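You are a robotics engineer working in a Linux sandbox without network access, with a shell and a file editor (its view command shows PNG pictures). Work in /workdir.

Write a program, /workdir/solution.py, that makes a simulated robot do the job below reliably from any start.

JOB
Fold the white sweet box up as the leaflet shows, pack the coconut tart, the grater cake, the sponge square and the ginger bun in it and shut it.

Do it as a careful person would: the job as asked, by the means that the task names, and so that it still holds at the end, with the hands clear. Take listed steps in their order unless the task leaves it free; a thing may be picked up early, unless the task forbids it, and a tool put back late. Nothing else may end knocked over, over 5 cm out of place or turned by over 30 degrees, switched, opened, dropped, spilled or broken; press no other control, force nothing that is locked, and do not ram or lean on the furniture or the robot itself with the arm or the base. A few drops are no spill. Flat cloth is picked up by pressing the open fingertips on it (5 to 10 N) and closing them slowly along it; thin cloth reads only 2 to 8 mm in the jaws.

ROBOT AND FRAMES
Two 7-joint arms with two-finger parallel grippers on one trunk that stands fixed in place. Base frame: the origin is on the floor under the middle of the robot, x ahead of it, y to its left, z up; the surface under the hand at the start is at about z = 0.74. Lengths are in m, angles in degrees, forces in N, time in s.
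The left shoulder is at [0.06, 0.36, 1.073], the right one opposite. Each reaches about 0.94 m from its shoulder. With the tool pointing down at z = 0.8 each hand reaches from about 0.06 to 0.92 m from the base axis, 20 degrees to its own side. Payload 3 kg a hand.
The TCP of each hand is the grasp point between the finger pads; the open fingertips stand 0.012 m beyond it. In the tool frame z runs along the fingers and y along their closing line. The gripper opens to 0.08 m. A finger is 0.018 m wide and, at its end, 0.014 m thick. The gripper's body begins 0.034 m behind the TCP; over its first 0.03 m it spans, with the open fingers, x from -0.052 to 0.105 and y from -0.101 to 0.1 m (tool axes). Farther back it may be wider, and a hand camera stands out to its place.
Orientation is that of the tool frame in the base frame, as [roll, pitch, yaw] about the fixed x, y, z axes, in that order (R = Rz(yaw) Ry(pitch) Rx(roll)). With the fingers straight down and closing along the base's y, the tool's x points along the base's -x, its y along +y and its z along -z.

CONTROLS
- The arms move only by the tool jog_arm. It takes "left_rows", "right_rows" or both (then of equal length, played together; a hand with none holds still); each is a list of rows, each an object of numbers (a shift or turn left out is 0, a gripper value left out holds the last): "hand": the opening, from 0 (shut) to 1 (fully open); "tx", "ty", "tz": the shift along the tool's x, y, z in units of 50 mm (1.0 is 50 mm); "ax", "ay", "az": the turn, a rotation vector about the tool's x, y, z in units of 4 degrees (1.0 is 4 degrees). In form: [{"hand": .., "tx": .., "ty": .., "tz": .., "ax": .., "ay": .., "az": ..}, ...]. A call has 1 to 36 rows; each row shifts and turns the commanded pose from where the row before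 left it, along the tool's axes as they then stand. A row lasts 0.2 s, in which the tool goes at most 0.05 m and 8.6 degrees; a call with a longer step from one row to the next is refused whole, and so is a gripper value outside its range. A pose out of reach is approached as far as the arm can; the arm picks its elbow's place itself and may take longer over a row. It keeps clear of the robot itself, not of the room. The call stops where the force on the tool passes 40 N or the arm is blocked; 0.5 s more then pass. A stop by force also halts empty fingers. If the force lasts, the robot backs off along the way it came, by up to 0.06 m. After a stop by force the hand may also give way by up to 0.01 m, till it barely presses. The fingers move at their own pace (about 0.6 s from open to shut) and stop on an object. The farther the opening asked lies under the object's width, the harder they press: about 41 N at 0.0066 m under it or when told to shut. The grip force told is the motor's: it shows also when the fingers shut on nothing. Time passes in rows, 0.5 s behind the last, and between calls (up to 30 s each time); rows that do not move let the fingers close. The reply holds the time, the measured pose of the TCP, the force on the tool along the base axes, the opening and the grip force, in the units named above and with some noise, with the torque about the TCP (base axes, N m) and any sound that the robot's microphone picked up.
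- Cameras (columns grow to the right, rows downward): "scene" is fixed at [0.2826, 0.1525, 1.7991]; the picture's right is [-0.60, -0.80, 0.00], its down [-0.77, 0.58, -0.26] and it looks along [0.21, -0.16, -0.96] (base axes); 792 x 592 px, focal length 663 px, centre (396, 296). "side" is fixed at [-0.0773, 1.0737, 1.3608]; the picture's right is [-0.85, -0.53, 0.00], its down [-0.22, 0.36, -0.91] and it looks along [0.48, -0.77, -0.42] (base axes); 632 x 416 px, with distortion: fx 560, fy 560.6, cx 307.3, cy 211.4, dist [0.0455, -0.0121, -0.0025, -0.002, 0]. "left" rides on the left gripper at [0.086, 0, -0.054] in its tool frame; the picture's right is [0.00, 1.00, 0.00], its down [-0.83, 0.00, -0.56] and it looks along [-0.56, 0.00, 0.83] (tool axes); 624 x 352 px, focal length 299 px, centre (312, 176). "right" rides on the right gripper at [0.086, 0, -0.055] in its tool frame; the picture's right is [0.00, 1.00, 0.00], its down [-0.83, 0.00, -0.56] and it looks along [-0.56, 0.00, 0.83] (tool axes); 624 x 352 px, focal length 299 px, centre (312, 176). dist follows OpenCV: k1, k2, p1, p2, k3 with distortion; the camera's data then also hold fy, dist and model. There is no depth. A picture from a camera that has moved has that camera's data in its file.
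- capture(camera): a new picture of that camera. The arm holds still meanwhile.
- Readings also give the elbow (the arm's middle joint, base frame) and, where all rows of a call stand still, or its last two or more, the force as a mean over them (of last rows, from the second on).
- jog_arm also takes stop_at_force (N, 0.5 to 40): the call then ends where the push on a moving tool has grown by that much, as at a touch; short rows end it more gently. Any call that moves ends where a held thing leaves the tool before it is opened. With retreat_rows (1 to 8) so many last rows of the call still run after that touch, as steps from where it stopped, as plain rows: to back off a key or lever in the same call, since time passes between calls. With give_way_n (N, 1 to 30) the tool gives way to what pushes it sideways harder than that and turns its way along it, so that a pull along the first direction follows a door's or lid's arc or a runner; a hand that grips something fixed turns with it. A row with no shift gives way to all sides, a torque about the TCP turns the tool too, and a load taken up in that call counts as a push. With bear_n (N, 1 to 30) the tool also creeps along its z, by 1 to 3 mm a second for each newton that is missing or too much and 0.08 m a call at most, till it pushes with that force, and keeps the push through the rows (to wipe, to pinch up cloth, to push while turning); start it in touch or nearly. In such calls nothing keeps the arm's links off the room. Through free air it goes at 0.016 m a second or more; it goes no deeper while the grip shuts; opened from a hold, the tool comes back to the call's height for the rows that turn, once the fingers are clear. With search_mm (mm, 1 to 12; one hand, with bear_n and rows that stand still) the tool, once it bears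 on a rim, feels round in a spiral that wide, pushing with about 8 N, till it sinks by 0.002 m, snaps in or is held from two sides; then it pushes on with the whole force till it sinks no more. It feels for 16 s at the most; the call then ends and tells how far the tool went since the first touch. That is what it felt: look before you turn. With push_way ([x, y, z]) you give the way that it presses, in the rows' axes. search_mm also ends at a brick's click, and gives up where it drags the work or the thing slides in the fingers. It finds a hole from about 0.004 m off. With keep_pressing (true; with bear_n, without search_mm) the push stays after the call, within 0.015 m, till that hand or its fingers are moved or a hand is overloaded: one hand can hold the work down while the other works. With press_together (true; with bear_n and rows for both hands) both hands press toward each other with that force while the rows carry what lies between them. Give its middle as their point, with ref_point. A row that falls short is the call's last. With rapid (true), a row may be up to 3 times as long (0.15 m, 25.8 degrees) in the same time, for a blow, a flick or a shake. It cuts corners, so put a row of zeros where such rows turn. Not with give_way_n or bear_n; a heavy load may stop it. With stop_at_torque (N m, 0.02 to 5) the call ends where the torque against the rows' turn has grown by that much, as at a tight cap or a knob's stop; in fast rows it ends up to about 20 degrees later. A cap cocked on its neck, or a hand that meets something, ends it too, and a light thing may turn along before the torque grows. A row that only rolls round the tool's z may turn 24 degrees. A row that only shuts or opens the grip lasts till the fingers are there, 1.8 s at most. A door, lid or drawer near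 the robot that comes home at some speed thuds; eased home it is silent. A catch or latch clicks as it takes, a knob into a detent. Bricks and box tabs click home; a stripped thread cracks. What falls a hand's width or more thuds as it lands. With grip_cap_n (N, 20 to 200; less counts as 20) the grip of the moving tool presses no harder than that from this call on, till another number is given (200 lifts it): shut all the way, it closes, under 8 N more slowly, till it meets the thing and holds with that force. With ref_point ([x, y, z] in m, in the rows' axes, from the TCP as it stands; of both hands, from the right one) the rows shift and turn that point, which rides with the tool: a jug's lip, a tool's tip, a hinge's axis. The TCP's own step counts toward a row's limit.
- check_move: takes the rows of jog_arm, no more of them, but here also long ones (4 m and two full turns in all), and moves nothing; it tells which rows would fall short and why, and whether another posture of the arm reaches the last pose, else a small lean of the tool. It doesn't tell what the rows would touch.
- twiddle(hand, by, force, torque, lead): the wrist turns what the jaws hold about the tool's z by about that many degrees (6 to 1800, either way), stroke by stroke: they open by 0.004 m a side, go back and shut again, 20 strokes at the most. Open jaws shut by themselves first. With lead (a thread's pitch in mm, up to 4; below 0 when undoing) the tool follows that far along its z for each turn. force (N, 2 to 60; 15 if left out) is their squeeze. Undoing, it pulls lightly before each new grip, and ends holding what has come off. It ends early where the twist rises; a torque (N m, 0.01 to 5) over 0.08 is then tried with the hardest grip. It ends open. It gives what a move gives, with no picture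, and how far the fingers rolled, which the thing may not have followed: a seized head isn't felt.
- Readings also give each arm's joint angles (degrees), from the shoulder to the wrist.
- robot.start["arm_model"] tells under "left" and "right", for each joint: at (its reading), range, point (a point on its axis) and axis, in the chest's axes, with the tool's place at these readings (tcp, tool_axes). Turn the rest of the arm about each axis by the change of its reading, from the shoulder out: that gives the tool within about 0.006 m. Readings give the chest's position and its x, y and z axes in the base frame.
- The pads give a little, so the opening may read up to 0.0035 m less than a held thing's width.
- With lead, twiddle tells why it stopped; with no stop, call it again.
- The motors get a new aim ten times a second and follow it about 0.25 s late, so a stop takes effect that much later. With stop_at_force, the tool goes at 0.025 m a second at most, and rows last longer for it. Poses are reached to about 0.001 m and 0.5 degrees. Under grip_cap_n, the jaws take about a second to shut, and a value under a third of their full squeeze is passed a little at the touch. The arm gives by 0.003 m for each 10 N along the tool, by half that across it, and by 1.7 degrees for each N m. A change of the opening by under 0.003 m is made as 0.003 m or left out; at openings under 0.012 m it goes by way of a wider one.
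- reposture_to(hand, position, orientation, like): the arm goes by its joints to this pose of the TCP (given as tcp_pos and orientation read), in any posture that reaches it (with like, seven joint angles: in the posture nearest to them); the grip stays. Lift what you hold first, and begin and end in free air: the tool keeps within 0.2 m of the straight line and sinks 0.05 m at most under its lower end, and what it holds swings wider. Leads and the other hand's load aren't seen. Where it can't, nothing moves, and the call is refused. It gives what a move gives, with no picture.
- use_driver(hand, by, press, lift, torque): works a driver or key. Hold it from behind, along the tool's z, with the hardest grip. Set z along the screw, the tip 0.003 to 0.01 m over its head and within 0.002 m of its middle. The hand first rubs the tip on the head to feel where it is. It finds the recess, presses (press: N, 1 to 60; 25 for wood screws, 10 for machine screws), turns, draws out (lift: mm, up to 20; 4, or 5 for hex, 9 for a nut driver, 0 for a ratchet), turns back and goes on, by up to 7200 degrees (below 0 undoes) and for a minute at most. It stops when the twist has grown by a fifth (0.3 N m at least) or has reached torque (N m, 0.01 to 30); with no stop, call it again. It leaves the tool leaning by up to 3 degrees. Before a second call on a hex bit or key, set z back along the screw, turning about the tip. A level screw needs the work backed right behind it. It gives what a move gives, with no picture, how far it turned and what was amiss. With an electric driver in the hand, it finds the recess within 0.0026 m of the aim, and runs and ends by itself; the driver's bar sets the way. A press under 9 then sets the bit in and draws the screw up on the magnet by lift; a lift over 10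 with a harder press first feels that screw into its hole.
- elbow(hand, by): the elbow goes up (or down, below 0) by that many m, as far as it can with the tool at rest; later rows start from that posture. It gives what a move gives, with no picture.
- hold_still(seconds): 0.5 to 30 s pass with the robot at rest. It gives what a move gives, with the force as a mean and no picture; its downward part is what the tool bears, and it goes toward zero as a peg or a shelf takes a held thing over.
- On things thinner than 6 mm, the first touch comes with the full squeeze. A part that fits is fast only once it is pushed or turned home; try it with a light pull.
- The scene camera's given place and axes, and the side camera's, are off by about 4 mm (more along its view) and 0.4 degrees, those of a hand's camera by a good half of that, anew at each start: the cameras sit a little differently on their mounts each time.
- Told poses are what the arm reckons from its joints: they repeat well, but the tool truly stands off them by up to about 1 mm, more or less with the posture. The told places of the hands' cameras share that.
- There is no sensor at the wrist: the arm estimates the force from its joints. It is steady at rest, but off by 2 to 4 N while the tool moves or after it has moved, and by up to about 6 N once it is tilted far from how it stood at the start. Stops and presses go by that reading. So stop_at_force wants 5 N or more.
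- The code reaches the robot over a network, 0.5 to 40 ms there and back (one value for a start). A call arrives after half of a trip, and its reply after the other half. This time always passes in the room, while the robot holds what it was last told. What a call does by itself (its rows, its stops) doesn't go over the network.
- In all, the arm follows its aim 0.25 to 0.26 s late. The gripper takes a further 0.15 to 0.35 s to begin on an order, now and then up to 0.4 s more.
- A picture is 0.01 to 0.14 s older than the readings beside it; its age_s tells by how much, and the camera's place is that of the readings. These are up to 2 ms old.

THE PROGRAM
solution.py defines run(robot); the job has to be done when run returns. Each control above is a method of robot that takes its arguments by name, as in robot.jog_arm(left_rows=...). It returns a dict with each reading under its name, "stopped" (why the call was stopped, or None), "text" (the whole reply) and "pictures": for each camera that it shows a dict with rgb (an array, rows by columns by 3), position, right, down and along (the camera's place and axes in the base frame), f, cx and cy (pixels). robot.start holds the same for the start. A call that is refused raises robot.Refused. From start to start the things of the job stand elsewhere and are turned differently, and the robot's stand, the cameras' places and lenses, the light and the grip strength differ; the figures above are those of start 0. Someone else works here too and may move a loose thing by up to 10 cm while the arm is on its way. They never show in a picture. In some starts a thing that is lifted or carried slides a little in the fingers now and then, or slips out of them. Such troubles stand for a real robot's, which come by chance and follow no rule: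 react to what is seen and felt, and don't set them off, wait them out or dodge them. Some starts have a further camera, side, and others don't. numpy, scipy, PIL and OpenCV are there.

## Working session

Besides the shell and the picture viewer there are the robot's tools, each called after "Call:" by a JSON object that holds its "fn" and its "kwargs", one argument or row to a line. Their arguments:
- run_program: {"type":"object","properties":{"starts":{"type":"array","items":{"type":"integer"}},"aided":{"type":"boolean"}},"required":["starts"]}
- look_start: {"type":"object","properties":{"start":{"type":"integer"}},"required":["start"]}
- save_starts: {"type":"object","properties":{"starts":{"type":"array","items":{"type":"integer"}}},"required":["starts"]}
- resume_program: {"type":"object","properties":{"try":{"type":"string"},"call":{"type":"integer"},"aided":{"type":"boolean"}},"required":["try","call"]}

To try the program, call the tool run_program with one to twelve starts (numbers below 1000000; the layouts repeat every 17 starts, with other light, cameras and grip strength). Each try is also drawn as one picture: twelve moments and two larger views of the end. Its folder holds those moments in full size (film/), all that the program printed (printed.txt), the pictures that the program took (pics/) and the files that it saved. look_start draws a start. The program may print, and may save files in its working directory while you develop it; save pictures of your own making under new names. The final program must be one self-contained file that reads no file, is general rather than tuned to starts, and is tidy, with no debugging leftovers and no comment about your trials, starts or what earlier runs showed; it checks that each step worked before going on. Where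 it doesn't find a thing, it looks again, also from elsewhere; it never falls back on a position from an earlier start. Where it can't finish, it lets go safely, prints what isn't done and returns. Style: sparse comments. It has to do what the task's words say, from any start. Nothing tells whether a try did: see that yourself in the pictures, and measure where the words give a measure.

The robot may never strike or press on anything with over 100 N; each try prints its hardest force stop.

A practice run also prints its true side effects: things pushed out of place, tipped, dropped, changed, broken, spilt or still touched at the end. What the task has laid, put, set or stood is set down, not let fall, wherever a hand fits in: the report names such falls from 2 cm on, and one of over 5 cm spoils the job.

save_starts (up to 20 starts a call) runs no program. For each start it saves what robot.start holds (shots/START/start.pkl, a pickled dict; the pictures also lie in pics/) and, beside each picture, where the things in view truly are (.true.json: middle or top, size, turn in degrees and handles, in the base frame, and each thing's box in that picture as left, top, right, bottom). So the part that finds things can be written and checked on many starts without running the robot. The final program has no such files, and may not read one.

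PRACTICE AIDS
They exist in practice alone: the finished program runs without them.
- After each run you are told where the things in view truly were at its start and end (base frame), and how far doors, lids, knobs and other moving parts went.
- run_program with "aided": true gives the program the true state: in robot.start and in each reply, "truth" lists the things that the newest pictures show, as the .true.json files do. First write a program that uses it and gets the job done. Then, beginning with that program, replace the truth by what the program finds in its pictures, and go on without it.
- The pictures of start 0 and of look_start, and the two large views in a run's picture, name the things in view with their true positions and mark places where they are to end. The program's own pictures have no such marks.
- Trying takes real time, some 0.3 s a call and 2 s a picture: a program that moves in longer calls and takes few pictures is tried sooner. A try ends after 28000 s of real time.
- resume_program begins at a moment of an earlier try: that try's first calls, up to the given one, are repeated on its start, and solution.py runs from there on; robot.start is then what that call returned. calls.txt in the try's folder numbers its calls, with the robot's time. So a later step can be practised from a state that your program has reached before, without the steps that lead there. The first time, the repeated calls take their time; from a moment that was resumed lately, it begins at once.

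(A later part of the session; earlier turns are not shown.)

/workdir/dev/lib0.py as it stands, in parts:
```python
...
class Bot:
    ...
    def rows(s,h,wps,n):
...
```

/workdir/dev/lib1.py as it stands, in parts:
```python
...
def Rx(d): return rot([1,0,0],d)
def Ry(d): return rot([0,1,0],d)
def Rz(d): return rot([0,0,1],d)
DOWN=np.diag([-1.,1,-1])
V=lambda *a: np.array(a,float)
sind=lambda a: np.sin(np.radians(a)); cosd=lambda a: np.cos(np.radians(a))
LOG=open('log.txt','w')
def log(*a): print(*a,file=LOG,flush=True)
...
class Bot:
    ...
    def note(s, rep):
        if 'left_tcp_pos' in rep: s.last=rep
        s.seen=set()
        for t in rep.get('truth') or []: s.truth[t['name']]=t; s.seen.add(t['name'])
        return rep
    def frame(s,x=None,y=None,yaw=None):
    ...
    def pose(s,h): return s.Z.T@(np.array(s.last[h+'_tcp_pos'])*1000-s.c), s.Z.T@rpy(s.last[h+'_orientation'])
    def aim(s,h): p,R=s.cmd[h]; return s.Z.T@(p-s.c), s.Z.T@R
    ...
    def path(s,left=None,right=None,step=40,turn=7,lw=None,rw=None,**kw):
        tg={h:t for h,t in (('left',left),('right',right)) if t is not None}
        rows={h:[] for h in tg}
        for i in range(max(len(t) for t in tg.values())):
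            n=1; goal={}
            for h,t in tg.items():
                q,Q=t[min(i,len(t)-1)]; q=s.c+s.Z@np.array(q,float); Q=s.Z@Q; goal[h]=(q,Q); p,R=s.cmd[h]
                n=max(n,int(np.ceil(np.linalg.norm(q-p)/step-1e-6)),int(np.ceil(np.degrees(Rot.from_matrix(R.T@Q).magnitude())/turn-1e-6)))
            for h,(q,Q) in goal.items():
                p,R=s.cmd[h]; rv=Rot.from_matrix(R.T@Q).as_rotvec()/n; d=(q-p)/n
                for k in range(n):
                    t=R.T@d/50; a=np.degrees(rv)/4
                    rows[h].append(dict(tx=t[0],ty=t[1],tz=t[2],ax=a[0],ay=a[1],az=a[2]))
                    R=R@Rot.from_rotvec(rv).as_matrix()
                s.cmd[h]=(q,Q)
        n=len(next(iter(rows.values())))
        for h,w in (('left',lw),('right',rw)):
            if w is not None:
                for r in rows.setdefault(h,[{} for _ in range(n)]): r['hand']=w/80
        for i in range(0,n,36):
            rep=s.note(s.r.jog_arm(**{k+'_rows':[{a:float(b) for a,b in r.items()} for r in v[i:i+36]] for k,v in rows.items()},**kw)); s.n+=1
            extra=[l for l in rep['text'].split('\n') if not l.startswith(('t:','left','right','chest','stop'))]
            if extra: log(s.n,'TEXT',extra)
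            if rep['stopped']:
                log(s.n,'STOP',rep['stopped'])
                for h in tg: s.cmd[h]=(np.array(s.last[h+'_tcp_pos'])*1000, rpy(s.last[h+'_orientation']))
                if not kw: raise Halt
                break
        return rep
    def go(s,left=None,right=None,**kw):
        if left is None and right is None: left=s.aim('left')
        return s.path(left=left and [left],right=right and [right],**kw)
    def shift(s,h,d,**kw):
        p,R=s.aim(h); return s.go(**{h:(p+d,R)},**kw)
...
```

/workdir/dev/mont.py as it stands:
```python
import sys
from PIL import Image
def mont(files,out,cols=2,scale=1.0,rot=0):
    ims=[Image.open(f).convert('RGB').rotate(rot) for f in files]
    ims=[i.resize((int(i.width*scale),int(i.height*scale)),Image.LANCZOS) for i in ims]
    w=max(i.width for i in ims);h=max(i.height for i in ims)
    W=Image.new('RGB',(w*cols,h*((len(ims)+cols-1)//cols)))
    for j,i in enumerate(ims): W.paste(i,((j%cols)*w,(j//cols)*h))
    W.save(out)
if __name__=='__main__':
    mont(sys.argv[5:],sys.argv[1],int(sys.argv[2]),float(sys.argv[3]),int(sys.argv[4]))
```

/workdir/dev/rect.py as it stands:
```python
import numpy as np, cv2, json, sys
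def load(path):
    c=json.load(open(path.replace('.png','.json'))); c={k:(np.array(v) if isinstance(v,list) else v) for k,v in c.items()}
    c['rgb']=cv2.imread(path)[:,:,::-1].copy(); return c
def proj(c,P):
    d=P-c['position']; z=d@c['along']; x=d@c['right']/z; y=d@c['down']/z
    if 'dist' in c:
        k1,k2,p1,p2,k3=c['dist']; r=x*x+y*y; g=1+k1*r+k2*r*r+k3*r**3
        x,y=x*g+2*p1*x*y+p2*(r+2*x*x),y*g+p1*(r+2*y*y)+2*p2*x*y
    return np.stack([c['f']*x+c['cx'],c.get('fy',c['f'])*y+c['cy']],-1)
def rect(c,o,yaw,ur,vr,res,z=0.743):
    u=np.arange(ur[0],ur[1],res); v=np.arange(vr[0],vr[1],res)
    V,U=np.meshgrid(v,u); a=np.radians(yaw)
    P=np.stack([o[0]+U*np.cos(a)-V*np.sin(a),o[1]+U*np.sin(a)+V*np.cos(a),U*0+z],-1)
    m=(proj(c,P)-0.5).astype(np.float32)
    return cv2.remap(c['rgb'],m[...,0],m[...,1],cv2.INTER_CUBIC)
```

```bash
cd /workdir; R=$(ls -d runs/* | tail -1); ls $R/film $R/pics | tr '\n' ' '; python3 dev/mont.py /tmp/a.png 2 1.0 0 $(ls $R/film/*.png | tail -1) $(ls $R/pics/*scene.png | tail -1)
```

```text
runs/009_start3/film: 00_0s.png 01_0s.png 02_5s.png 03_5s.png 04_5s.png 05_13s.png 06_13s.png 07_13s.png 08_13s.png 09_13s.png 10_13s.png 11_13s.png  runs/009_start3/pics: 000_left.json 000_left.png 000_right.json 000_right.png 000_scene.json 000_scene.png 000_side.json 000_side.png 007_side.json 007_side.png 010_scene.json 010_scene.png 
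```

View /tmp/a.png

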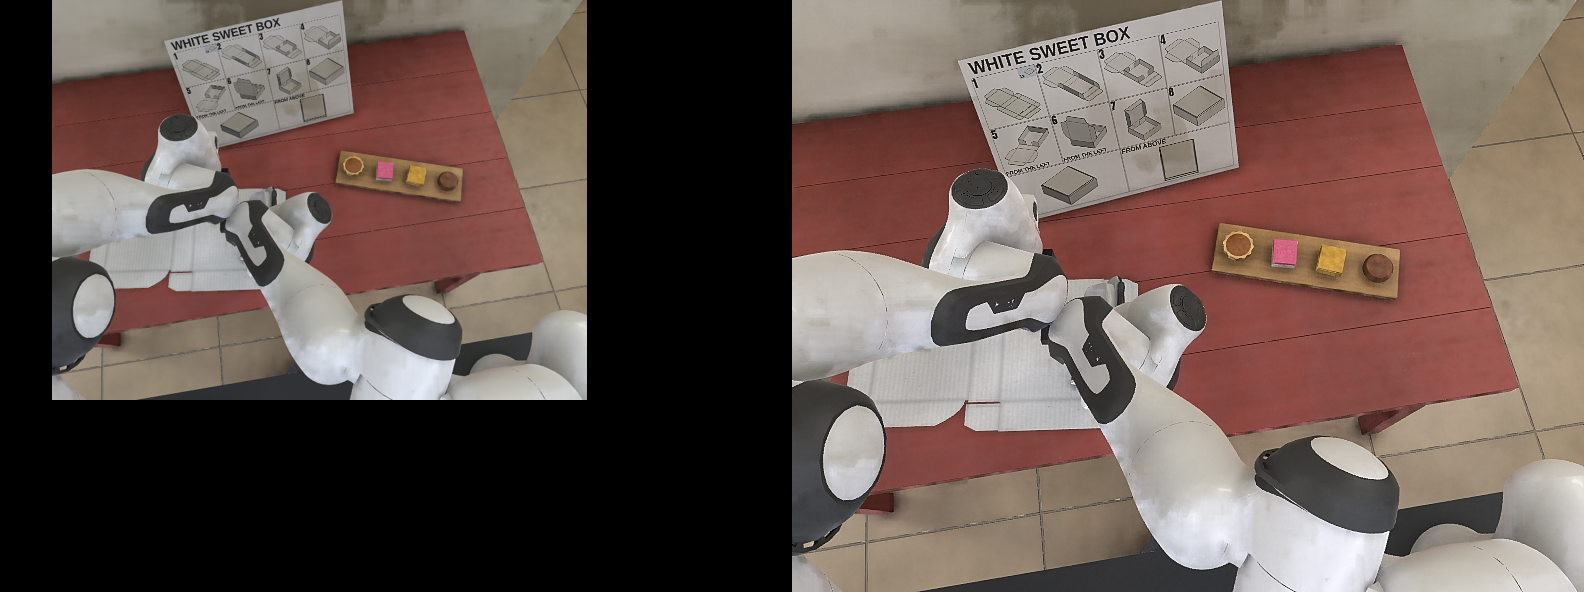

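```bash
cd /workdir; cat > dev/kin.py <<'EOF'
import numpy as np
from scipy.spatial.transform import Rotation as Rot
DH=[(0,0,0),(0,0,-90),(0,316,90),(82.5,0,90),(-82.5,384,-90),(0,0,90),(88,0,90)]
SH={'left':np.array([60,360,1073.]),'right':np.array([60,-360,1073.])}
SG={'left':np.array([-1,1,-1,-1,-1,-1,-1.]),'right':np.array([1,1,1,-1,1,-1,1.])}
Q0=np.array([0,0,0,0,0,180,45.])
LIM=np.array([[-164,164],[-99,99],[-164,164],[6,174],[-164,164],[-33,179],[-209,119.]])
def fk(h,q):
    qp=np.radians(SG[h]*q+Q0); T=np.eye(4); T[:3,3]=SH[h]; out=[]
    for (a,d,al),t in zip(DH,qp):
        ca,sa,ct,st=np.cos(np.radians(al)),np.sin(np.radians(al)),np.cos(t),np.sin(t)
        T=T@np.array([[ct,-st,0,a],[st*ca,ct*ca,-sa,-d*sa],[st*sa,ct*sa,ca,d*ca],[0,0,0,1]]); out.append(T)
    c=np.sqrt(.5)
    out.append(T@np.array([[-c,c,0,0],[-c,-c,0,0],[0,0,1,207],[0,0,0,1]])@TW)
    return out
TW=np.eye(4)
if __name__=='__main__':
    import pickle
    np.set_printoptions(suppress=True,precision=3)
    for i in (0,4):
      s=pickle.load(open(f'/workdir/shots/{i}/start.pkl','rb'))
      for h in SH:
        F=fk(h,np.array(s['arm_model'][h]['at'])); print(h,s['arm_model'][h]['at'],F[-1][:3,3],s[h+'_tcp_pos'],Rot.from_matrix(F[-1][:3,:3]).as_euler('xyz',degrees=True),s[h+'_orientation'],F[3][:3,3],s[h+'_elbow'])
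    print(fk('right',np.array([85.5, 55.2, -39.1, 104.7, 115.9, 42.2, 63.2]))[-1])
    for i in range(17):
      s=pickle.load(open(f'/workdir/shots/{i}/start.pkl','rb')); print(i,s['left_joint angles'],s['right_joint angles'],s['left_tcp_pos'],s['right_tcp_pos'],s['chest position'],list(s['pictures']))
EOF
python3 dev/kin.py
```

```text
left [14.52, -3.88, 6.11, 129.56, 0.48, 54.26, 20.32] [ 536.327  180.097 1029.795] [0.5364, 0.18, 1.0297] [179.955  -0.008  89.984] [-180.0, 0.0, 180.0] [ 116.328  336.341 1393.827] [0.116, 0.3359, 1.3941]
right [3.42, 2.1, -0.64, 121.25, 0.04, 56.7, 2.79] [ 607.315 -333.347 1036.499] [0.6072, -0.3336, 1.0364] [-179.95    -0.008   89.968] [180.0, -0.1, -180.0] [ 153.906 -355.311 1385.765] [0.1539, -0.355, 1.3858]
left [21.67, -1.58, 6.31, 123.35, 0.21, 58.16, 27.9] [ 529.551  110.105 1052.132] [0.5296, 0.1101, 1.0523] [179.949   0.033  90.033] [180.0, 0.1, -180.0] [ 124.731  324.523 1391.141] [0.125, 0.325, 1.391]
right [5.5, -2.27, 4.37, 133.53, 0.21, 48.67, 9.69] [ 553.799 -273.995  993.848] [0.5537, -0.2742, 0.9938] [179.935   0.004  90.038] [-180.0, 0.1, -180.0] [ 128.756 -347.064 1392.01 ] [0.1289, -0.3471, 1.3921]
[[  0.992  -0.096   0.081 485.08 ]
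 [ -0.125  -0.756   0.642 163.485]
 [ -0.001  -0.647  -0.762 757.127]
 [  0.      0.      0.      1.   ]]
0 [14.5, -3.9, 6.1, 129.6, 0.5, 54.3, 20.3] [3.4, 2.1, -0.6, 121.3, 0.0, 56.7, 2.8] [0.5364, 0.18, 1.0297] [0.6072, -0.3336, 1.0364] [-0.0001, -0.0002, 1.0729] ['scene', 'right', 'left', 'side']
1 [5.1, 3.1, -1.4, 121.8, 0.1, 55.1, 3.7] [8.7, 5.6, 4.5, 117.8, -0.5, 56.6, 13.5] [0.6084, 0.3235, 1.025] [0.6121, -0.2313, 1.0299] [-0.0, -0.0002, 1.073] ['scene', 'right', 'left', 'side']
2 [5.9, 2.4, 2.3, 119.9, -0.1, 57.6, 8.3] [17.6, -3.5, 4.7, 133.8, 0.4, 49.7, 22.1] [0.6069, 0.2812, 1.0424] [0.5199, -0.1713, 1.0011] [0.0001, -0.0, 1.0731] ['scene', 'right', 'left', 'side']
3 [10.3, 9.4, 5.5, 105.7, -1.0, 65.0, 16.2] [5.0, -6.9, 3.0, 136.3, 0.5, 50.6, 7.6] [0.6414, 0.1984, 1.0768] [0.5363, -0.293, 1.0096] [0.0001, 0.0, 1.073] ['scene', 'right', 'left', 'side']
4 [21.7, -1.6, 6.3, 123.3, 0.2, 58.2, 27.9] [5.5, -2.3, 4.4, 133.5, 0.2, 48.7, 9.7] [0.5296, 0.1101, 1.0523] [0.5537, -0.2742, 0.9938] [-0.0, 0.0001, 1.0731] ['scene', 'right', 'left', 'side']
5 [6.1, 10.8, 3.5, 113.6, -0.8, 55.7, 10.0] [13.5, -4.1, 5.0, 125.8, 0.4, 58.3, 18.2] [0.6437, 0.2625, 1.0122] [0.5509, -0.1956, 1.0554] [-0.0001, -0.0002, 1.0731] ['scene', 'right', 'left', 'side']
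6 [-1.3, -18.9, 4.5, 144.0, 1.8, 54.8, 1.9] [22.2, 2.3, 4.5, 120.7, -0.2, 56.9, 26.7] [0.4851, 0.3354, 1.0384] [0.552, -0.1139, 1.0382] [-0.0, -0.0, 1.0729] ['scene', 'right', 'left', 'side']
7 [18.9, 12.6, 4.6, 103.0, -1.2, 64.4, 23.8] [2.3, -16.1, 3.8, 151.8, 1.7, 44.2, 4.3] [0.6299, 0.1166, 1.0655] [0.4643, -0.3175, 0.9743] [-0.0, 0.0001, 1.0729] ['scene', 'right', 'left', 'side']
8 [4.4, 3.5, 1.3, 127.2, -0.1, 49.3, 5.7] [11.4, 9.3, 5.3, 115.3, -1.0, 55.5, 17.2] [0.5919, 0.3071, 0.9884] [0.6189, -0.1948, 1.0147] [-0.0, -0.0001, 1.073] ['scene', 'right', 'left', 'side']
9 [7.8, 16.6, 5.2, 110.4, -1.8, 53.1, 13.9] [0.9, -9.4, 4.7, 137.7, 1.0, 51.6, 5.0] [0.6586, 0.2246, 0.9806] [0.5278, -0.3134, 1.0178] [0.0002, -0.0001, 1.0729] ['scene', 'right', 'left', 'side']
10 [7.8, 0.5, 5.3, 133.3, -0.1, 46.2, 13.1] [9.6, -17.6, 8.1, 140.0, 2.9, 57.5, 15.8] [0.5542, 0.2448, 0.9752] [0.4785, -0.2235, 1.0548] [-0.0001, -0.0, 1.073] ['scene', 'right', 'left', 'side']
11 [35.2, -13.0, 6.6, 134.1, 1.7, 58.9, 40.7] [-0.6, -5.6, 0.7, 140.5, 0.1, 45.1, 0.0] [0.4081, 0.0455, 1.0643] [0.5296, -0.3601, 0.9763] [-0.0002, -0.0001, 1.0729] ['scene', 'right', 'left', 'side']
12 [9.7, 3.0, 4.7, 126.3, -0.3, 50.6, 14.5] [5.6, 4.4, 0.5, 111.9, -0.1, 63.7, 6.3] [0.5796, 0.2272, 0.9975] [0.6324, -0.2986, 1.0785] [0.0002, -0.0001, 1.0731] ['scene', 'right', 'left', 'side']
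13 [9.2, -17.9, 8.4, 145.1, 3.3, 52.7, 15.2] [16.9, 0.4, 4.5, 132.1, -0.1, 47.5, 21.5] [0.4653, 0.2303, 1.0245] [0.5361, -0.1729, 0.9827] [0.0001, -0.0002, 1.073] ['scene', 'right', 'left', 'side']
14 [13.5, 14.2, 5.7, 101.6, -1.5, 64.3, 19.7] [4.2, -11.6, 4.4, 145.3, 1.3, 46.2, 7.7] [0.6533, 0.1587, 1.0599] [0.4954, -0.2939, 0.9865] [0.0001, -0.0001, 1.0732] ['scene', 'right', 'left', 'side']
15 [16.8, -7.5, 5.2, 134.3, 0.8, 53.2, 21.3] [7.6, -0.1, 4.2, 134.5, 0.0, 45.7, 11.8] [0.5097, 0.1774, 1.0255] [0.5511, -0.2578, 0.9725] [0.0002, 0.0, 1.0731] ['scene', 'right', 'left', 'side']
16 [17.6, -11.3, 5.9, 132.6, 1.3, 58.6, 22.6] [-43.2, -17.2, 0.7, 147.5, 0.3, 49.7, -42.7] [0.4981, 0.1679, 1.0625] [0.3692, -0.6438, 1.007] [-0.0, -0.0001, 1.0727] ['scene', 'right', 'left', 'side']
```

```bash
cd /workdir; python3 - <<'EOF'
s=open('dev/kin.py').read()
s=s[:s.index("if __name__")]
s=s.replace("np.array([[-c,c,0,0],[-c,-c,0,0],[0,0,1,207],[0,0,0,1]])@TW","np.array([[-c,-c,0,0],[c,-c,0,0],[0,0,1,207],[0,0,0,1]])").replace("TW=np.eye(4)\n","")
s+='''
# link frame, from, to, radius
CAPS=[(1,(0,0,-70),(0,0,70),62),(1,(0,0,0),(0,-190,0),60),(2,(0,0,-120),(0,0,-70),58),(2,(0,0,-70),(82,55,0),56),
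      (3,(0,0,-58),(0,0,58),56),(3,(0,0,55),(-82,75,0),56),(4,(0,0,-300),(0,0,-220),57),(4,(0,15,-215),(0,55,-150),50),
      (4,(0,70,-150),(0,90,-20),34),(4,(0,45,0),(0,82,0),50),(5,(0,0,-10),(0,0,15),50),(5,(20,0,10),(88,0,5),48),(5,(88,-25,0),(88,45,0),47),
      (6,(0,0,50),(0,0,75),46),(6,(30,30,82),(58,58,82),27),
      (7,(0,-75,-95),(0,75,-95),32),(7,(0,-78,-58),(0,78,-58),26),(7,(88,0,-55),(30,0,-88),20),(7,(-38,0,-58),(-38,0,-75),22)]
def spheres():
    out=[]
    for k,a,b,r in CAPS:
        a,b=np.array(a,float),np.array(b,float); n=int(np.ceil(np.linalg.norm(b-a)/(0.6*r)))+1
        out+=[(k,*(a+(b-a)*t),r) for t in np.linspace(0,1,n)]
    return np.array(out)
SP=spheres(); SK=SP[:,0].astype(int); SR=SP[:,4]; SL=np.c_[SP[:,1:4],np.ones(len(SP))]
def body(h,q):
    F=np.array(fk(h,q)); return np.einsum('nij,nj->ni',F[SK],SL)[:,:3]
def gap(ql,qr):
    A,B=body('left',ql),body('right',qr)
    D=np.linalg.norm(A[:,None]-B[None],axis=2)-SR[:,None]-SR[None]; i,j=np.unravel_index(D.argmin(),D.shape)
    return D[i,j],SK[i],SK[j]
def jac(h,F):
    z=np.array([f[:3,2] for f in F[:7]])*SG[h][:,None]; o=np.array([f[:3,3] for f in F[:7]])
    return np.vstack([np.cross(z,F[7][:3,3]-o).T/200,z.T])
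def ik(h,q,p,R,n=30,ref=None,g=0.0):
    q=np.array(q,float)
    for i in range(n):
        F=fk(h,q); e=np.r_[(p-F[7][:3,3])/200,Rot.from_matrix(R@F[7][:3,:3].T).as_rotvec()]
        J=jac(h,F); Ji=J.T@np.linalg.inv(J@J.T+1e-4*np.eye(6)); d=Ji@e
        if ref is not None: d+=g*(np.eye(7)-Ji@J)@np.radians(ref-q)
        d*=min(1,0.3/max(np.abs(d).max(),1e-9)); q=np.clip(q+np.degrees(d),LIM[:,0],LIM[:,1])
        if np.abs(d).max()<1e-4: break
    return q,np.linalg.norm(e)*200
'''
open('dev/kin.py','w').write(s)
EOF
python3 - <<'EOF'
import sys,pickle; sys.path.insert(0,'/workdir/dev')
from rect import *
from kin import *
def draw(c,qs):
    im=c['rgb'].copy(); 
    for h,q in qs.items():
        m=np.zeros(im.shape[:2],np.uint8)
        for p,r in zip(body(h,np.array(q))/1000,SR):
            z=(p-c['position'])@c['along']; x=proj(c,p)
            if z>0.1: cv2.circle(m,(int(x[0]),int(x[1])),int(r/1000*c['f']/z),1,-1)
        cv2.drawContours(im,cv2.findContours(m,cv2.RETR_LIST,cv2.CHAIN_APPROX_NONE)[0],-1,(0,255,0),1)
    return im
out=[]
for i,cam in ((2,'scene'),(10,'scene'),(0,'side'),(10,'side')):
    s=pickle.load(open(f'/workdir/shots/{i}/start.pkl','rb'))
    print(Rot.from_matrix(fk('left',np.array(s['left_joint angles']))[-1][:3,:3]).as_euler('xyz',degrees=True))
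    im=draw(s['pictures'][cam],{h:s[h+'_joint angles'] for h in SH}); out.append(cv2.resize(im,(792,int(792*im.shape[0]/im.shape[1]))))
cv2.imwrite('/tmp/a.png',np.vstack([np.hstack(out[:2]),np.hstack(out[2:])])[:,:,::-1])
EOF
```

```text
[-1.79973641e+02  9.92157392e-02 -1.79951384e+02]
[1.79975170e+02 7.98534615e-03 1.79930987e+02]
[ 1.79985063e+02 -1.68000865e-02 -1.79994052e+02]
[1.79975170e+02 7.98534615e-03 1.79930987e+02]
```

View /tmp/a.png

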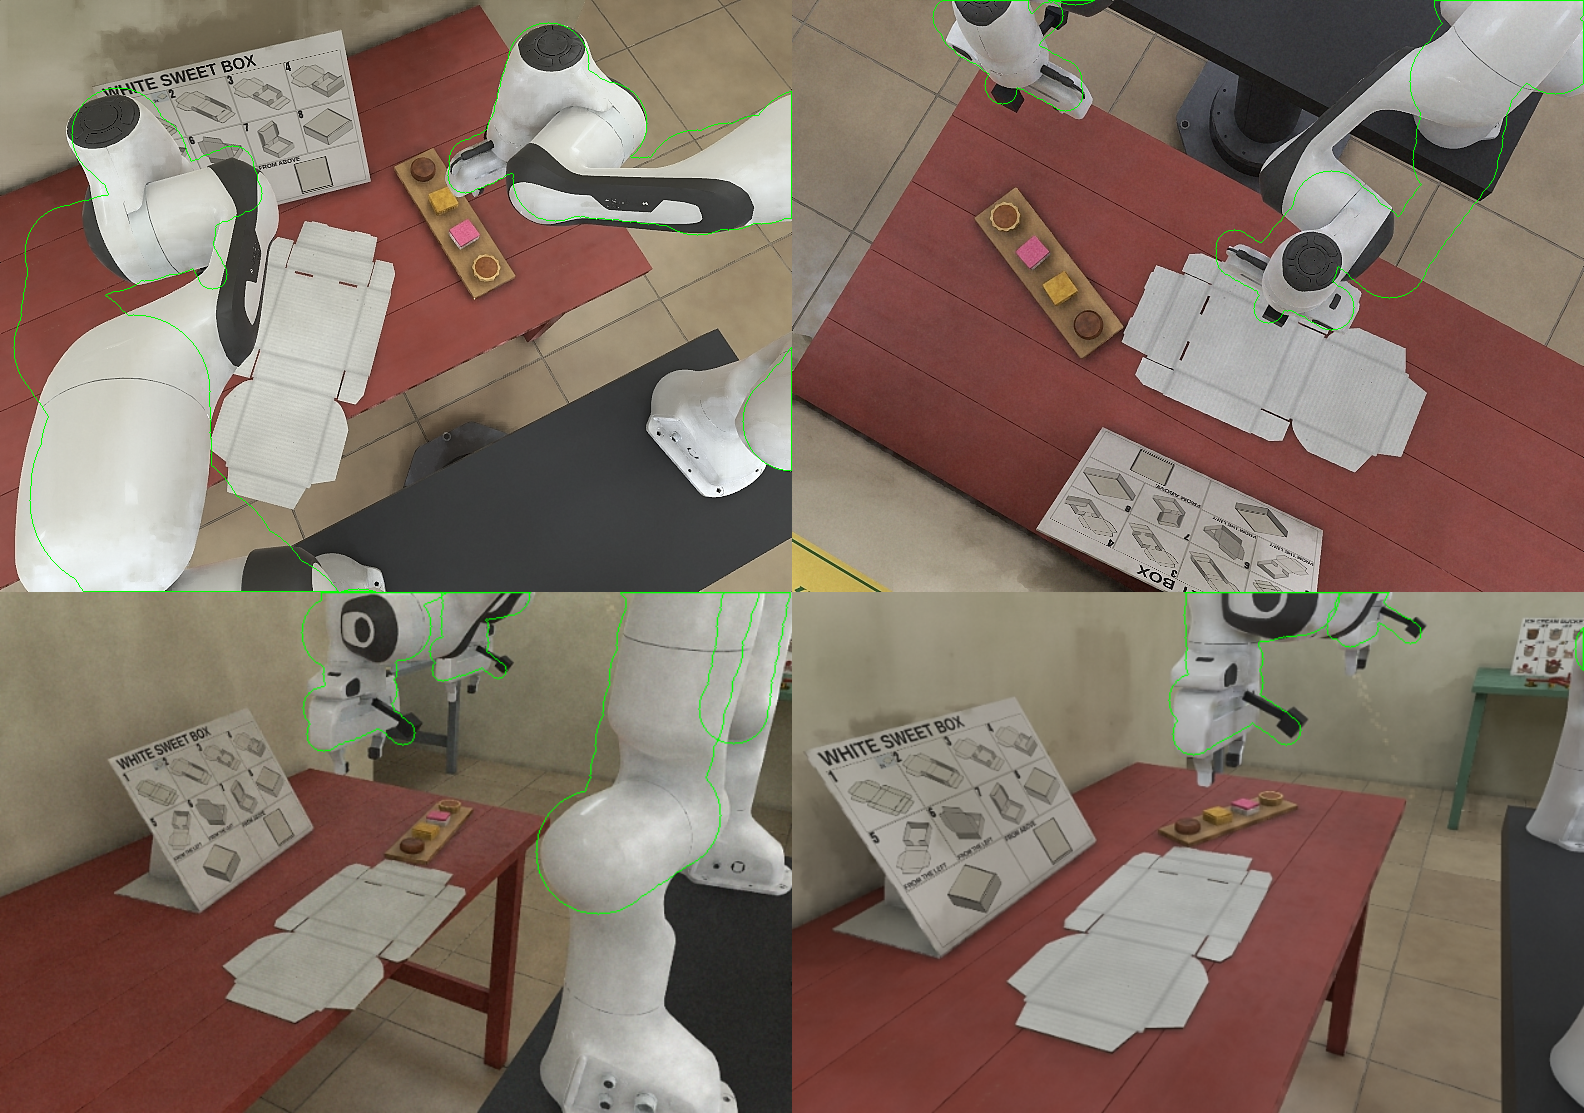

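```bash
cd /workdir; python3 - <<'EOF'
s=open('dev/kin.py').read()
s=s.replace("""SG={'left':np.array([-1,1,-1,-1,-1,-1,-1.]),'right':np.array([1,1,1,-1,1,-1,1.])}""","""SG={'left':np.array([-1,1,-1,-1,-1,-1,-1.]),'right':np.array([1,1,1,-1,1,-1,1.])}
MIR=np.array([1,-1,1.])""")
s=s.replace("""    F=np.array(fk(h,q)); return np.einsum('nij,nj->ni',F[SK],SL)[:,:3]""","""    F=np.array(fk('right',q)); return np.einsum('nij,nj->ni',F[SK],SL)[:,:3]*(MIR if h=='left' else 1)""")
open('dev/kin.py','w').write(s)
s=open('dev/lib1.py').read()
s=s.replace("""            extra=[l for""","""            print(json.dumps(dict(n=s.n,stop=rep['stopped'],rows={k:v[i:i+36] for k,v in rows.items()},**{k:rep[k] for k in rep if k.startswith(('left_','right_'))})),file=QLOG,flush=True)
            extra=[l for""").replace("LOG=open('log.txt','w')","LOG=open('log.txt','w'); QLOG=open('q.jsonl','w')")
open('dev/lib1.py','w').write(s)
EOF
cat > dev/t7.py <<'EOF'
def main(b):
    b.frame(550,180,10)
    b.go(left=(V(0,330,250),DOWN),right=(V(0,-250,250),DOWN))
    def q(tag,h): log(tag,h,b.last[h+'_joint angles'],b.pose(h)[0]-b.aim(h)[0])
    for R in (DOWN,Rz(-90)@DOWN,Rx(20)@Rz(-90)@DOWN,Rx(40)@Rz(-90)@DOWN,Ry(30)@Rx(40)@Rz(-90)@DOWN,Ry(30)@DOWN,Ry(-25)@DOWN,Rx(40)@DOWN,Rz(90)@DOWN,DOWN):
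        b.go(right=(V(0,-40,100),R)); q('a','right')
        b.path(right=[b.aim('right')]*10); q('  still','right')
    b.note(b.r.elbow(hand='right',by=-0.08)); q('elbow','right'); log(b.last['text'])
    b.path(right=[b.aim('right')]*10); q('  still','right')
    b.shift('right',V(0,-60,0)); q('  sh','right');b.shift('right',V(0,60,0)); q('  sh','right')
    b.go(right=(V(0,-350,250),DOWN))
    for R in (DOWN,Rz(-90)@DOWN,Rx(-20)@Rz(-90)@DOWN,Rx(-40)@Rz(-90)@DOWN,Ry(30)@Rx(-40)@Rz(-90)@DOWN,Ry(30)@DOWN,Ry(-25)@DOWN,Rx(-40)@DOWN,Rz(90)@DOWN,DOWN):
        b.go(left=(V(0,40,100),R)); q('a','left')
    log(b.r.check_move(left_rows=[dict(ty=-8)]))
EOF
cat dev/lib1.py dev/t7.py > solution.py
```

```text
(no output)
```

Call:
{"fn": "run_program", "kwargs": {
  "starts": [3],
  "aided": true
}}

```text
start 3: the program ran to its end; ended at 82 s after 37 calls; force stops 0; side effects: none; picture: runs/010_start3/film.png
truly, at the start (base frame, m): white sweet box middle [0.5, 0.208, 0.741], turned -7.0 degrees; coconut tart middle [0.635, -0.133, 0.762], turned 162.0 degrees; white sweet box inside top [0.501, 0.21, 0.743], turned -7.0 degrees; grater cake middle [0.609, -0.211, 0.762], turned 166.0 degrees; sponge square middle [0.583, -0.288, 0.762], turned 157.0 degrees; ginger bun middle [0.557, -0.366, 0.762], turned 162.0 degrees; cooling board middle [0.596, -0.249, 0.746], turned 162.0 degrees; white sweet box right side middle [0.606, 0.195, 0.741], turned to 0.0 degrees (shut 90.0, open 0.0); white sweet box right back ear middle [0.62, 0.304, 0.741], turned to 0.0 degrees (shut 90.0, open 0.0); white sweet box right front ear middle [0.592, 0.083, 0.741], turned to -0.0 degrees (shut 90.0, open 0.0); leaflet middle [0.872, 0.054, 0.873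], turned -83.0 degrees; white sweet box back wall middle [0.514, 0.318, 0.741], turned to -0.0 degrees (shut 90.0, open 0.0); white sweet box front wall middle [0.486, 0.098, 0.741], turned to -0.0 degrees (shut 90.0, open 0.0); white sweet box wall top middle [0.483, 0.07, 0.741], turned to -0.0 degrees (shut 90.0, open 0.0); white sweet box right lid wing middle [0.623, 0.415, 0.741], turned to 0.0 degrees (shut 90.0, open 0.0); white sweet box inner wall middle [0.48, 0.043, 0.741], turned to 0.0 degrees (shut 90.0, open 0.0)
truly, at the end (base frame, m): white sweet box middle [0.5, 0.208, 0.741], turned -7.0 degrees; coconut tart middle [0.635, -0.133, 0.762], turned 162.0 degrees; white sweet box inside top [0.501, 0.21, 0.743], turned -7.0 degrees; grater cake middle [0.609, -0.211, 0.762], turned 166.0 degrees; sponge square middle [0.583, -0.288, 0.762], turned 157.0 degrees; ginger bun middle [0.557, -0.366, 0.762], turned 162.0 degrees; white sweet box right side middle [0.606, 0.195, 0.741], turned to 0.0 degrees (shut 90.0, open 0.0); white sweet box back wall middle [0.514, 0.318, 0.741], turned to -0.0 degrees (shut 90.0, open 0.0); white sweet box right back ear middle [0.62, 0.304, 0.741], turned to 0.0 degrees (shut 90.0, open 0.0); white sweet box front wall middle [0.486, 0.098, 0.741], turned to -0.0 degrees (shut 90.0, open 0.0); white sweet box right front ear middle [0.592, 0.083, 0.741], turned to -0.0 degrees (shut 90.0, open 0.0); white sweet box left side middle [0.395, 0.221, 0.741], turned to 0.0 degrees (shut 90.0, open 0.0); white sweet box wall top middle [0.483, 0.07, 0.741], turned to -0.0 degrees (shut 90.0, open 0.0); white sweet box left back ear middle [0.409, 0.331, 0.741], turned to 0.0 degrees (shut 90.0, open 0.0); white sweet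 box inner wall middle [0.48, 0.043, 0.741], turned to 0.0 degrees (shut 90.0, open 0.0); white sweet box left front ear middle [0.381, 0.11, 0.741], turned to -0.0 degrees (shut 90.0, open 0.0)
truly, parts that move: white sweet box right side turns from 90 (shut) to 0 (open) degrees: 0 at the start, 0 to 0 on the way, 0 at the end; white sweet box right back ear turns from 90 (shut) to 0 (open) degrees: 0 at the start, 0 to 0 on the way, 0 at the end; white sweet box right front ear turns from 90 (shut) to 0 (open) degrees: -0 at the start, -0 to -0 on the way, -0 at the end; white sweet box back wall turns from 90 (shut) to 0 (open) degrees: -0 at the start, -0 to -0 on the way, -0 at the end; white sweet box front wall turns from 90 (shut) to 0 (open) degrees: -0 at the start, -0 to -0 on the way, -0 at the end; white sweet box wall top turns from 90 (shut) to 0 (open) degrees: -0 at the start, -0 to -0 on the way, -0 at the end; white sweet box right lid wing turns from 90 (shut) to 0 (open) degrees: 0 at the start, 0 to 0 on the way, 0 at the end; white sweet box inner wall turns from 90 (shut) to 0 (open) degrees: 0 at the start, 0 to 0 on the way, 0 at the end
```

```bash
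cd /workdir; cat $(ls -d runs/* | tail -1)/log.txt | cut -c1-400
```

```text
frame 550 180 10
a right [34.7, 44.6, 12.8, 88.3, -12.2, 48.6, 42.2] [-0.1 -0.4 -0.3]
  still right [34.6, 44.5, 12.9, 88.5, -12.1, 48.3, 42.2] [-0.4 -0.1 -0.3]
a right [55.2, 44.3, -12.1, 88.7, 11.3, 48.1, 118.8] [-0.1 -0.3  0.7]
  still right [55.2, 44.3, -12.1, 88.7, 11.2, 48.1, 118.8] [-0.2 -0.3  0.5]
a right [45.2, 40.6, -2.1, 97.2, 32.5, 35.2, 98.1] [-0.2  0.6  0.2]
  still right [45.3, 40.6, -2.2, 97.1, 32.4, 35.3, 98.2] [0.6 0.1 0.4]
a right [28.5, 41.3, 15.1, 100.4, 55.1, 30.4, 71.7] [0.2 0.3 0.1]
  still right [28.5, 41.3, 15.1, 100.4, 55.0, 30.5, 71.9] [ 0.4  0.  -0.1]
a right [27.1, 50.5, 10.6, 82.7, 45.8, 63.1, 98.3] [-0.2 -0.4 -0.3]
  still right [27.0, 50.4, 10.7, 82.8, 45.8, 63.0, 98.2] [ 0.1 -0.4  0. ]
a right [36.3, 68.8, 10.5, 41.9, 5.7, 95.3, 31.3] [ 0.2  0.3 -0.8]
  still right [36.3, 68.7, 10.5, 42.0, 5.7, 95.3, 31.5] [ 0.3  0.2 -0.4]
a right [57.8, 39.6, -13.4, 104.7, -21.9, 18.0, 58.4] [ 0.6 -0.6  0.4]
  still right [57.8, 39.6, -13.4, 104.7, -21.9, 18.1, 58.4] [ 0.1 -0.2  0. ]
a right [-0.6, 53.7, 46.7, 104.5, 6.0, 18.8, 11.8] [ 0.4 -0.8  0. ]
  still right [-0.5, 53.8, 46.7, 104.5, 6.0, 18.8, 11.8] [ 0.1 -0.2 -0.1]
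a right [17.3, 50.9, 35.6, 86.6, -34.1, 54.0, -36.9] [ 0.2 -0.1 -0.4]
  still right [17.2, 50.9, 35.6, 86.6, -34.1, 54.0, -36.8] [ 0.3 -0.1 -0.4]
a right [29.5, 45.5, 19.2, 88.3, -18.0, 49.2, 45.5] [-0.2 -0.4  0.5]
  still right [29.5, 45.5, 19.2, 88.3, -18.1, 49.2, 45.3] [-0.4 -0.2  0.4]
elbow right [0.6, 68.4, 63.9, 84.5, -64.1, 68.1, 65.0] [ 0.3 -0.4 -0.7]
t: 52.0
left_tcp_pos: [0.4927, 0.5044, 0.9891]
left_orientation: [-179.9, 0.1, -170.1]
left_ft_force: [-0.4, -1.9, -0.1]
left_ft_torque: [0.35, -0.05, -0.13]
left_width: 0.0799
left_grip_force: 0.0
left_joint angles: [-6.7, -9.4, -11.8, 142.3, -2.4, 46.8, -6.8]
left_elbow: [0.086, 0.38, 1.3981]
right_tcp_pos: [0.5573, 0.1403, 0.8393]
right_orientation: [179.9, 0.0, -170.1]
right_ft_force: [2.4, 1.0, 1.4]
right_ft_torque: [-0.1, 0.33, 0.2]
right_width: 0.0799
right_grip_force: 0.0
right_joint angles: [0.6, 68.4, 63.9, 84.5, -64.1, 68.1, 65.0]
right_elbow: [0.366, -0.2829, 1.1559]
chest position: [0.0003, -0.0002, 1.073]
chest axes: [[1.0, -0.0001, -0.0002], [0.0001, 1.0, 0.0002], [0.0002, -0.0002, 1.0]]
  still right [0.7, 68.3, 63.8, 84.5, -64.0, 68.1, 65.0] [ 0.1  0.1 -0.2]
  sh right [-9.0, 65.2, 65.0, 94.1, -64.7, 65.4, 63.9] [-0.6  0.1  0.5]
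  sh right [0.7, 68.3, 63.8, 84.4, -63.9, 68.3, 65.0] [-0.2 -0.7 -0.2]
a left [11.9, 16.5, 4.1, 137.0, -2.6, 26.4, 28.1] [-0.6 -0.3 -1. ]
a left [-4.2, 17.6, 19.0, 136.7, -12.4, 27.2, -55.2] [-0.2  0.7 -0.9]
a left [-28.8, 21.2, 41.4, 141.2, 17.3, 16.2, -86.9] [-0.3 -0.1 -0.5]
a left [-55.8, 37.7, 63.1, 142.2, 29.8, 12.5, -109.7] [-0.3 -0.3 -0.1]
a left [-45.6, 37.7, 49.3, 126.9, 24.0, 47.5, -86.8] [-0.3  0.6 -0.8]
a left [-5.6, 29.2, 19.2, 114.7, 2.2, 65.3, 22.2] [-0.5 -0.1 -0.8]
a left [40.9, 19.4, -31.3, 140.4, -72.0, -0.5, 95.2] [ 0.1  0.1 -0.6]
a left [-68.0, 56.3, 64.0, 141.2, -37.5, 14.4, 30.2] [ 0.1 -0.7 -0.6]
a left [10.5, 16.6, 5.3, 136.9, -3.4, 26.6, 118.9] [ 0.  -0.  -0.5]
a left [-4.5, 17.6, 19.3, 136.6, -12.5, 27.1, 34.9] [ 0.2 -0.5 -0.6]
{'stopped': None, 'text': 'left hand would fall short: row 1 (row 1: the arm would meet the other arm; short by 0.163 m and 0.0 degrees; no clear posture reaches the last pose from here; it does with the tool turned by [-17.0, -25.0, 0.0] degrees about the base axes)', 'left hand would fall short': 'row 1 (row 1: the arm would meet the other arm; short by 0.163 m and 0.0 degrees; no clear posture 
```

```bash
cd /workdir; python3 - <<'EOF'
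import sys,pickle,json; sys.path.insert(0,'/workdir/dev')
from kin import *
np.set_printoptions(suppress=True,precision=1)
L=[json.loads(l) for l in open('runs/010_start3/q.jsonl')]
for a,b in zip(L,L[1:]):
    for h,rows in b['rows'].items():
        if b['n']!=a['n']+1 or not any(abs(v)>1e-6 for r in rows for v in r.values()): continue
        q=np.array(a[h+'_joint angles']); T=fk(h,q)[-1]; p,R=T[:3,3],T[:3,:3]
        for r in rows:
            for k in range(2):
                p=p+R@np.array([r['tx'],r['ty'],r['tz']])*25 if k==0 else p+d
                if k==0: d=R@np.array([r['tx'],r['ty'],r['tz']])*25
                R=R@Rot.from_rotvec(np.radians(np.array([r['ax'],r['ay'],r['az']])*2)).as_matrix()
                q,e=ik(h,q,p,R)
        print(h,q-np.array(b[h+'_joint angles']),round(e,2))
L=[json.loads(l) for l in open('runs/009_start3/q.jsonl')]
print(gap(np.array(L[-1]['left_joint angles']),np.array(L[-1]['right_joint angles'])))
for l in open('runs/008_start3/q.jsonl') if 0 else []: pass
EOF
```

```text
right [-0.2  0.1  0.2  0.  -0.4  0.   0.2] 0.0
right [-0.1  0.1  0.1 -0.2 -0.1  0.1  0.2] 0.66
right [-3.  -0.3  3.5  0.6 -3.6 -1.2  1.8] 0.0
right [ 0.   0.  -0.1 -0.1  0.   0.3  0.1] 0.0
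right [ 0.1  0.1 -0.1 -0.2  0.1  0.2 -0. ] 0.0
right [ 0.  -0.5 -0.2  0.7  0.2 -0.3  0.4] 0.0
right [ 0.6  0.1 -0.6  0.1 -0.1 -0.2  0.4] 0.01
right [-0.1  0.2  0.  -0.2  0.1  0.6 -0.4] 0.0
right [-0.8  0.3  1.   0.2 -0.9 -0.1  0.9] 0.0
right [-0.9  0.6  1.3 -0.7 -1.3  0.9  0.2] 0.03
right [ 0.3  0.1 -0.2 -0.3  0.1  0.1 -0. ] 0.0
right [-0.3 -0.1  0.2  0.5 -0.2 -0.3  0. ] 0.0
right [-0.1 -0.3 -0.2  0.1  0.1 -0.1  0.1] 0.0
left [ 0.1 -0.  -0.1 -0.1  0.2  0.1 -0.2] 0.0
left [-0.  -0.1  0.1  0.1 -0.1 -0.2  0.4] 0.01
left [-0.3  0.1  0.2 -0.   0.2  0.4 -0.2] 0.0
left [ 0.3 -0.1 -0.2 -0.1  0.4  0.3 -0.4] 0.0
left [ 0.2 -0.4 -0.1  0.2  0.3 -0.4 -0.3] 0.0
left [-0.7  0.2  0.5 -0.1  0.   0.1 -0.3] 0.0
left [-0.9 -0.1  0.9 -0.4 -2.8  0.7  2.4] 0.0
left [-0.2  0.2  0.1 -0.  -0.   0.3  0.2] 0.0
left [-1.4  0.   1.4 -0.2 -1.   0.1  0.1] 1.38
left [-1.1  0.2  1.   0.  -0.9  0.2  1.1] 0.01Traceback (most recent call last):
  File "<stdin>", line 16, in <module>
FileNotFoundError: [Errno 2] No such file or directory: 'runs/009_start3/q.jsonl'
```

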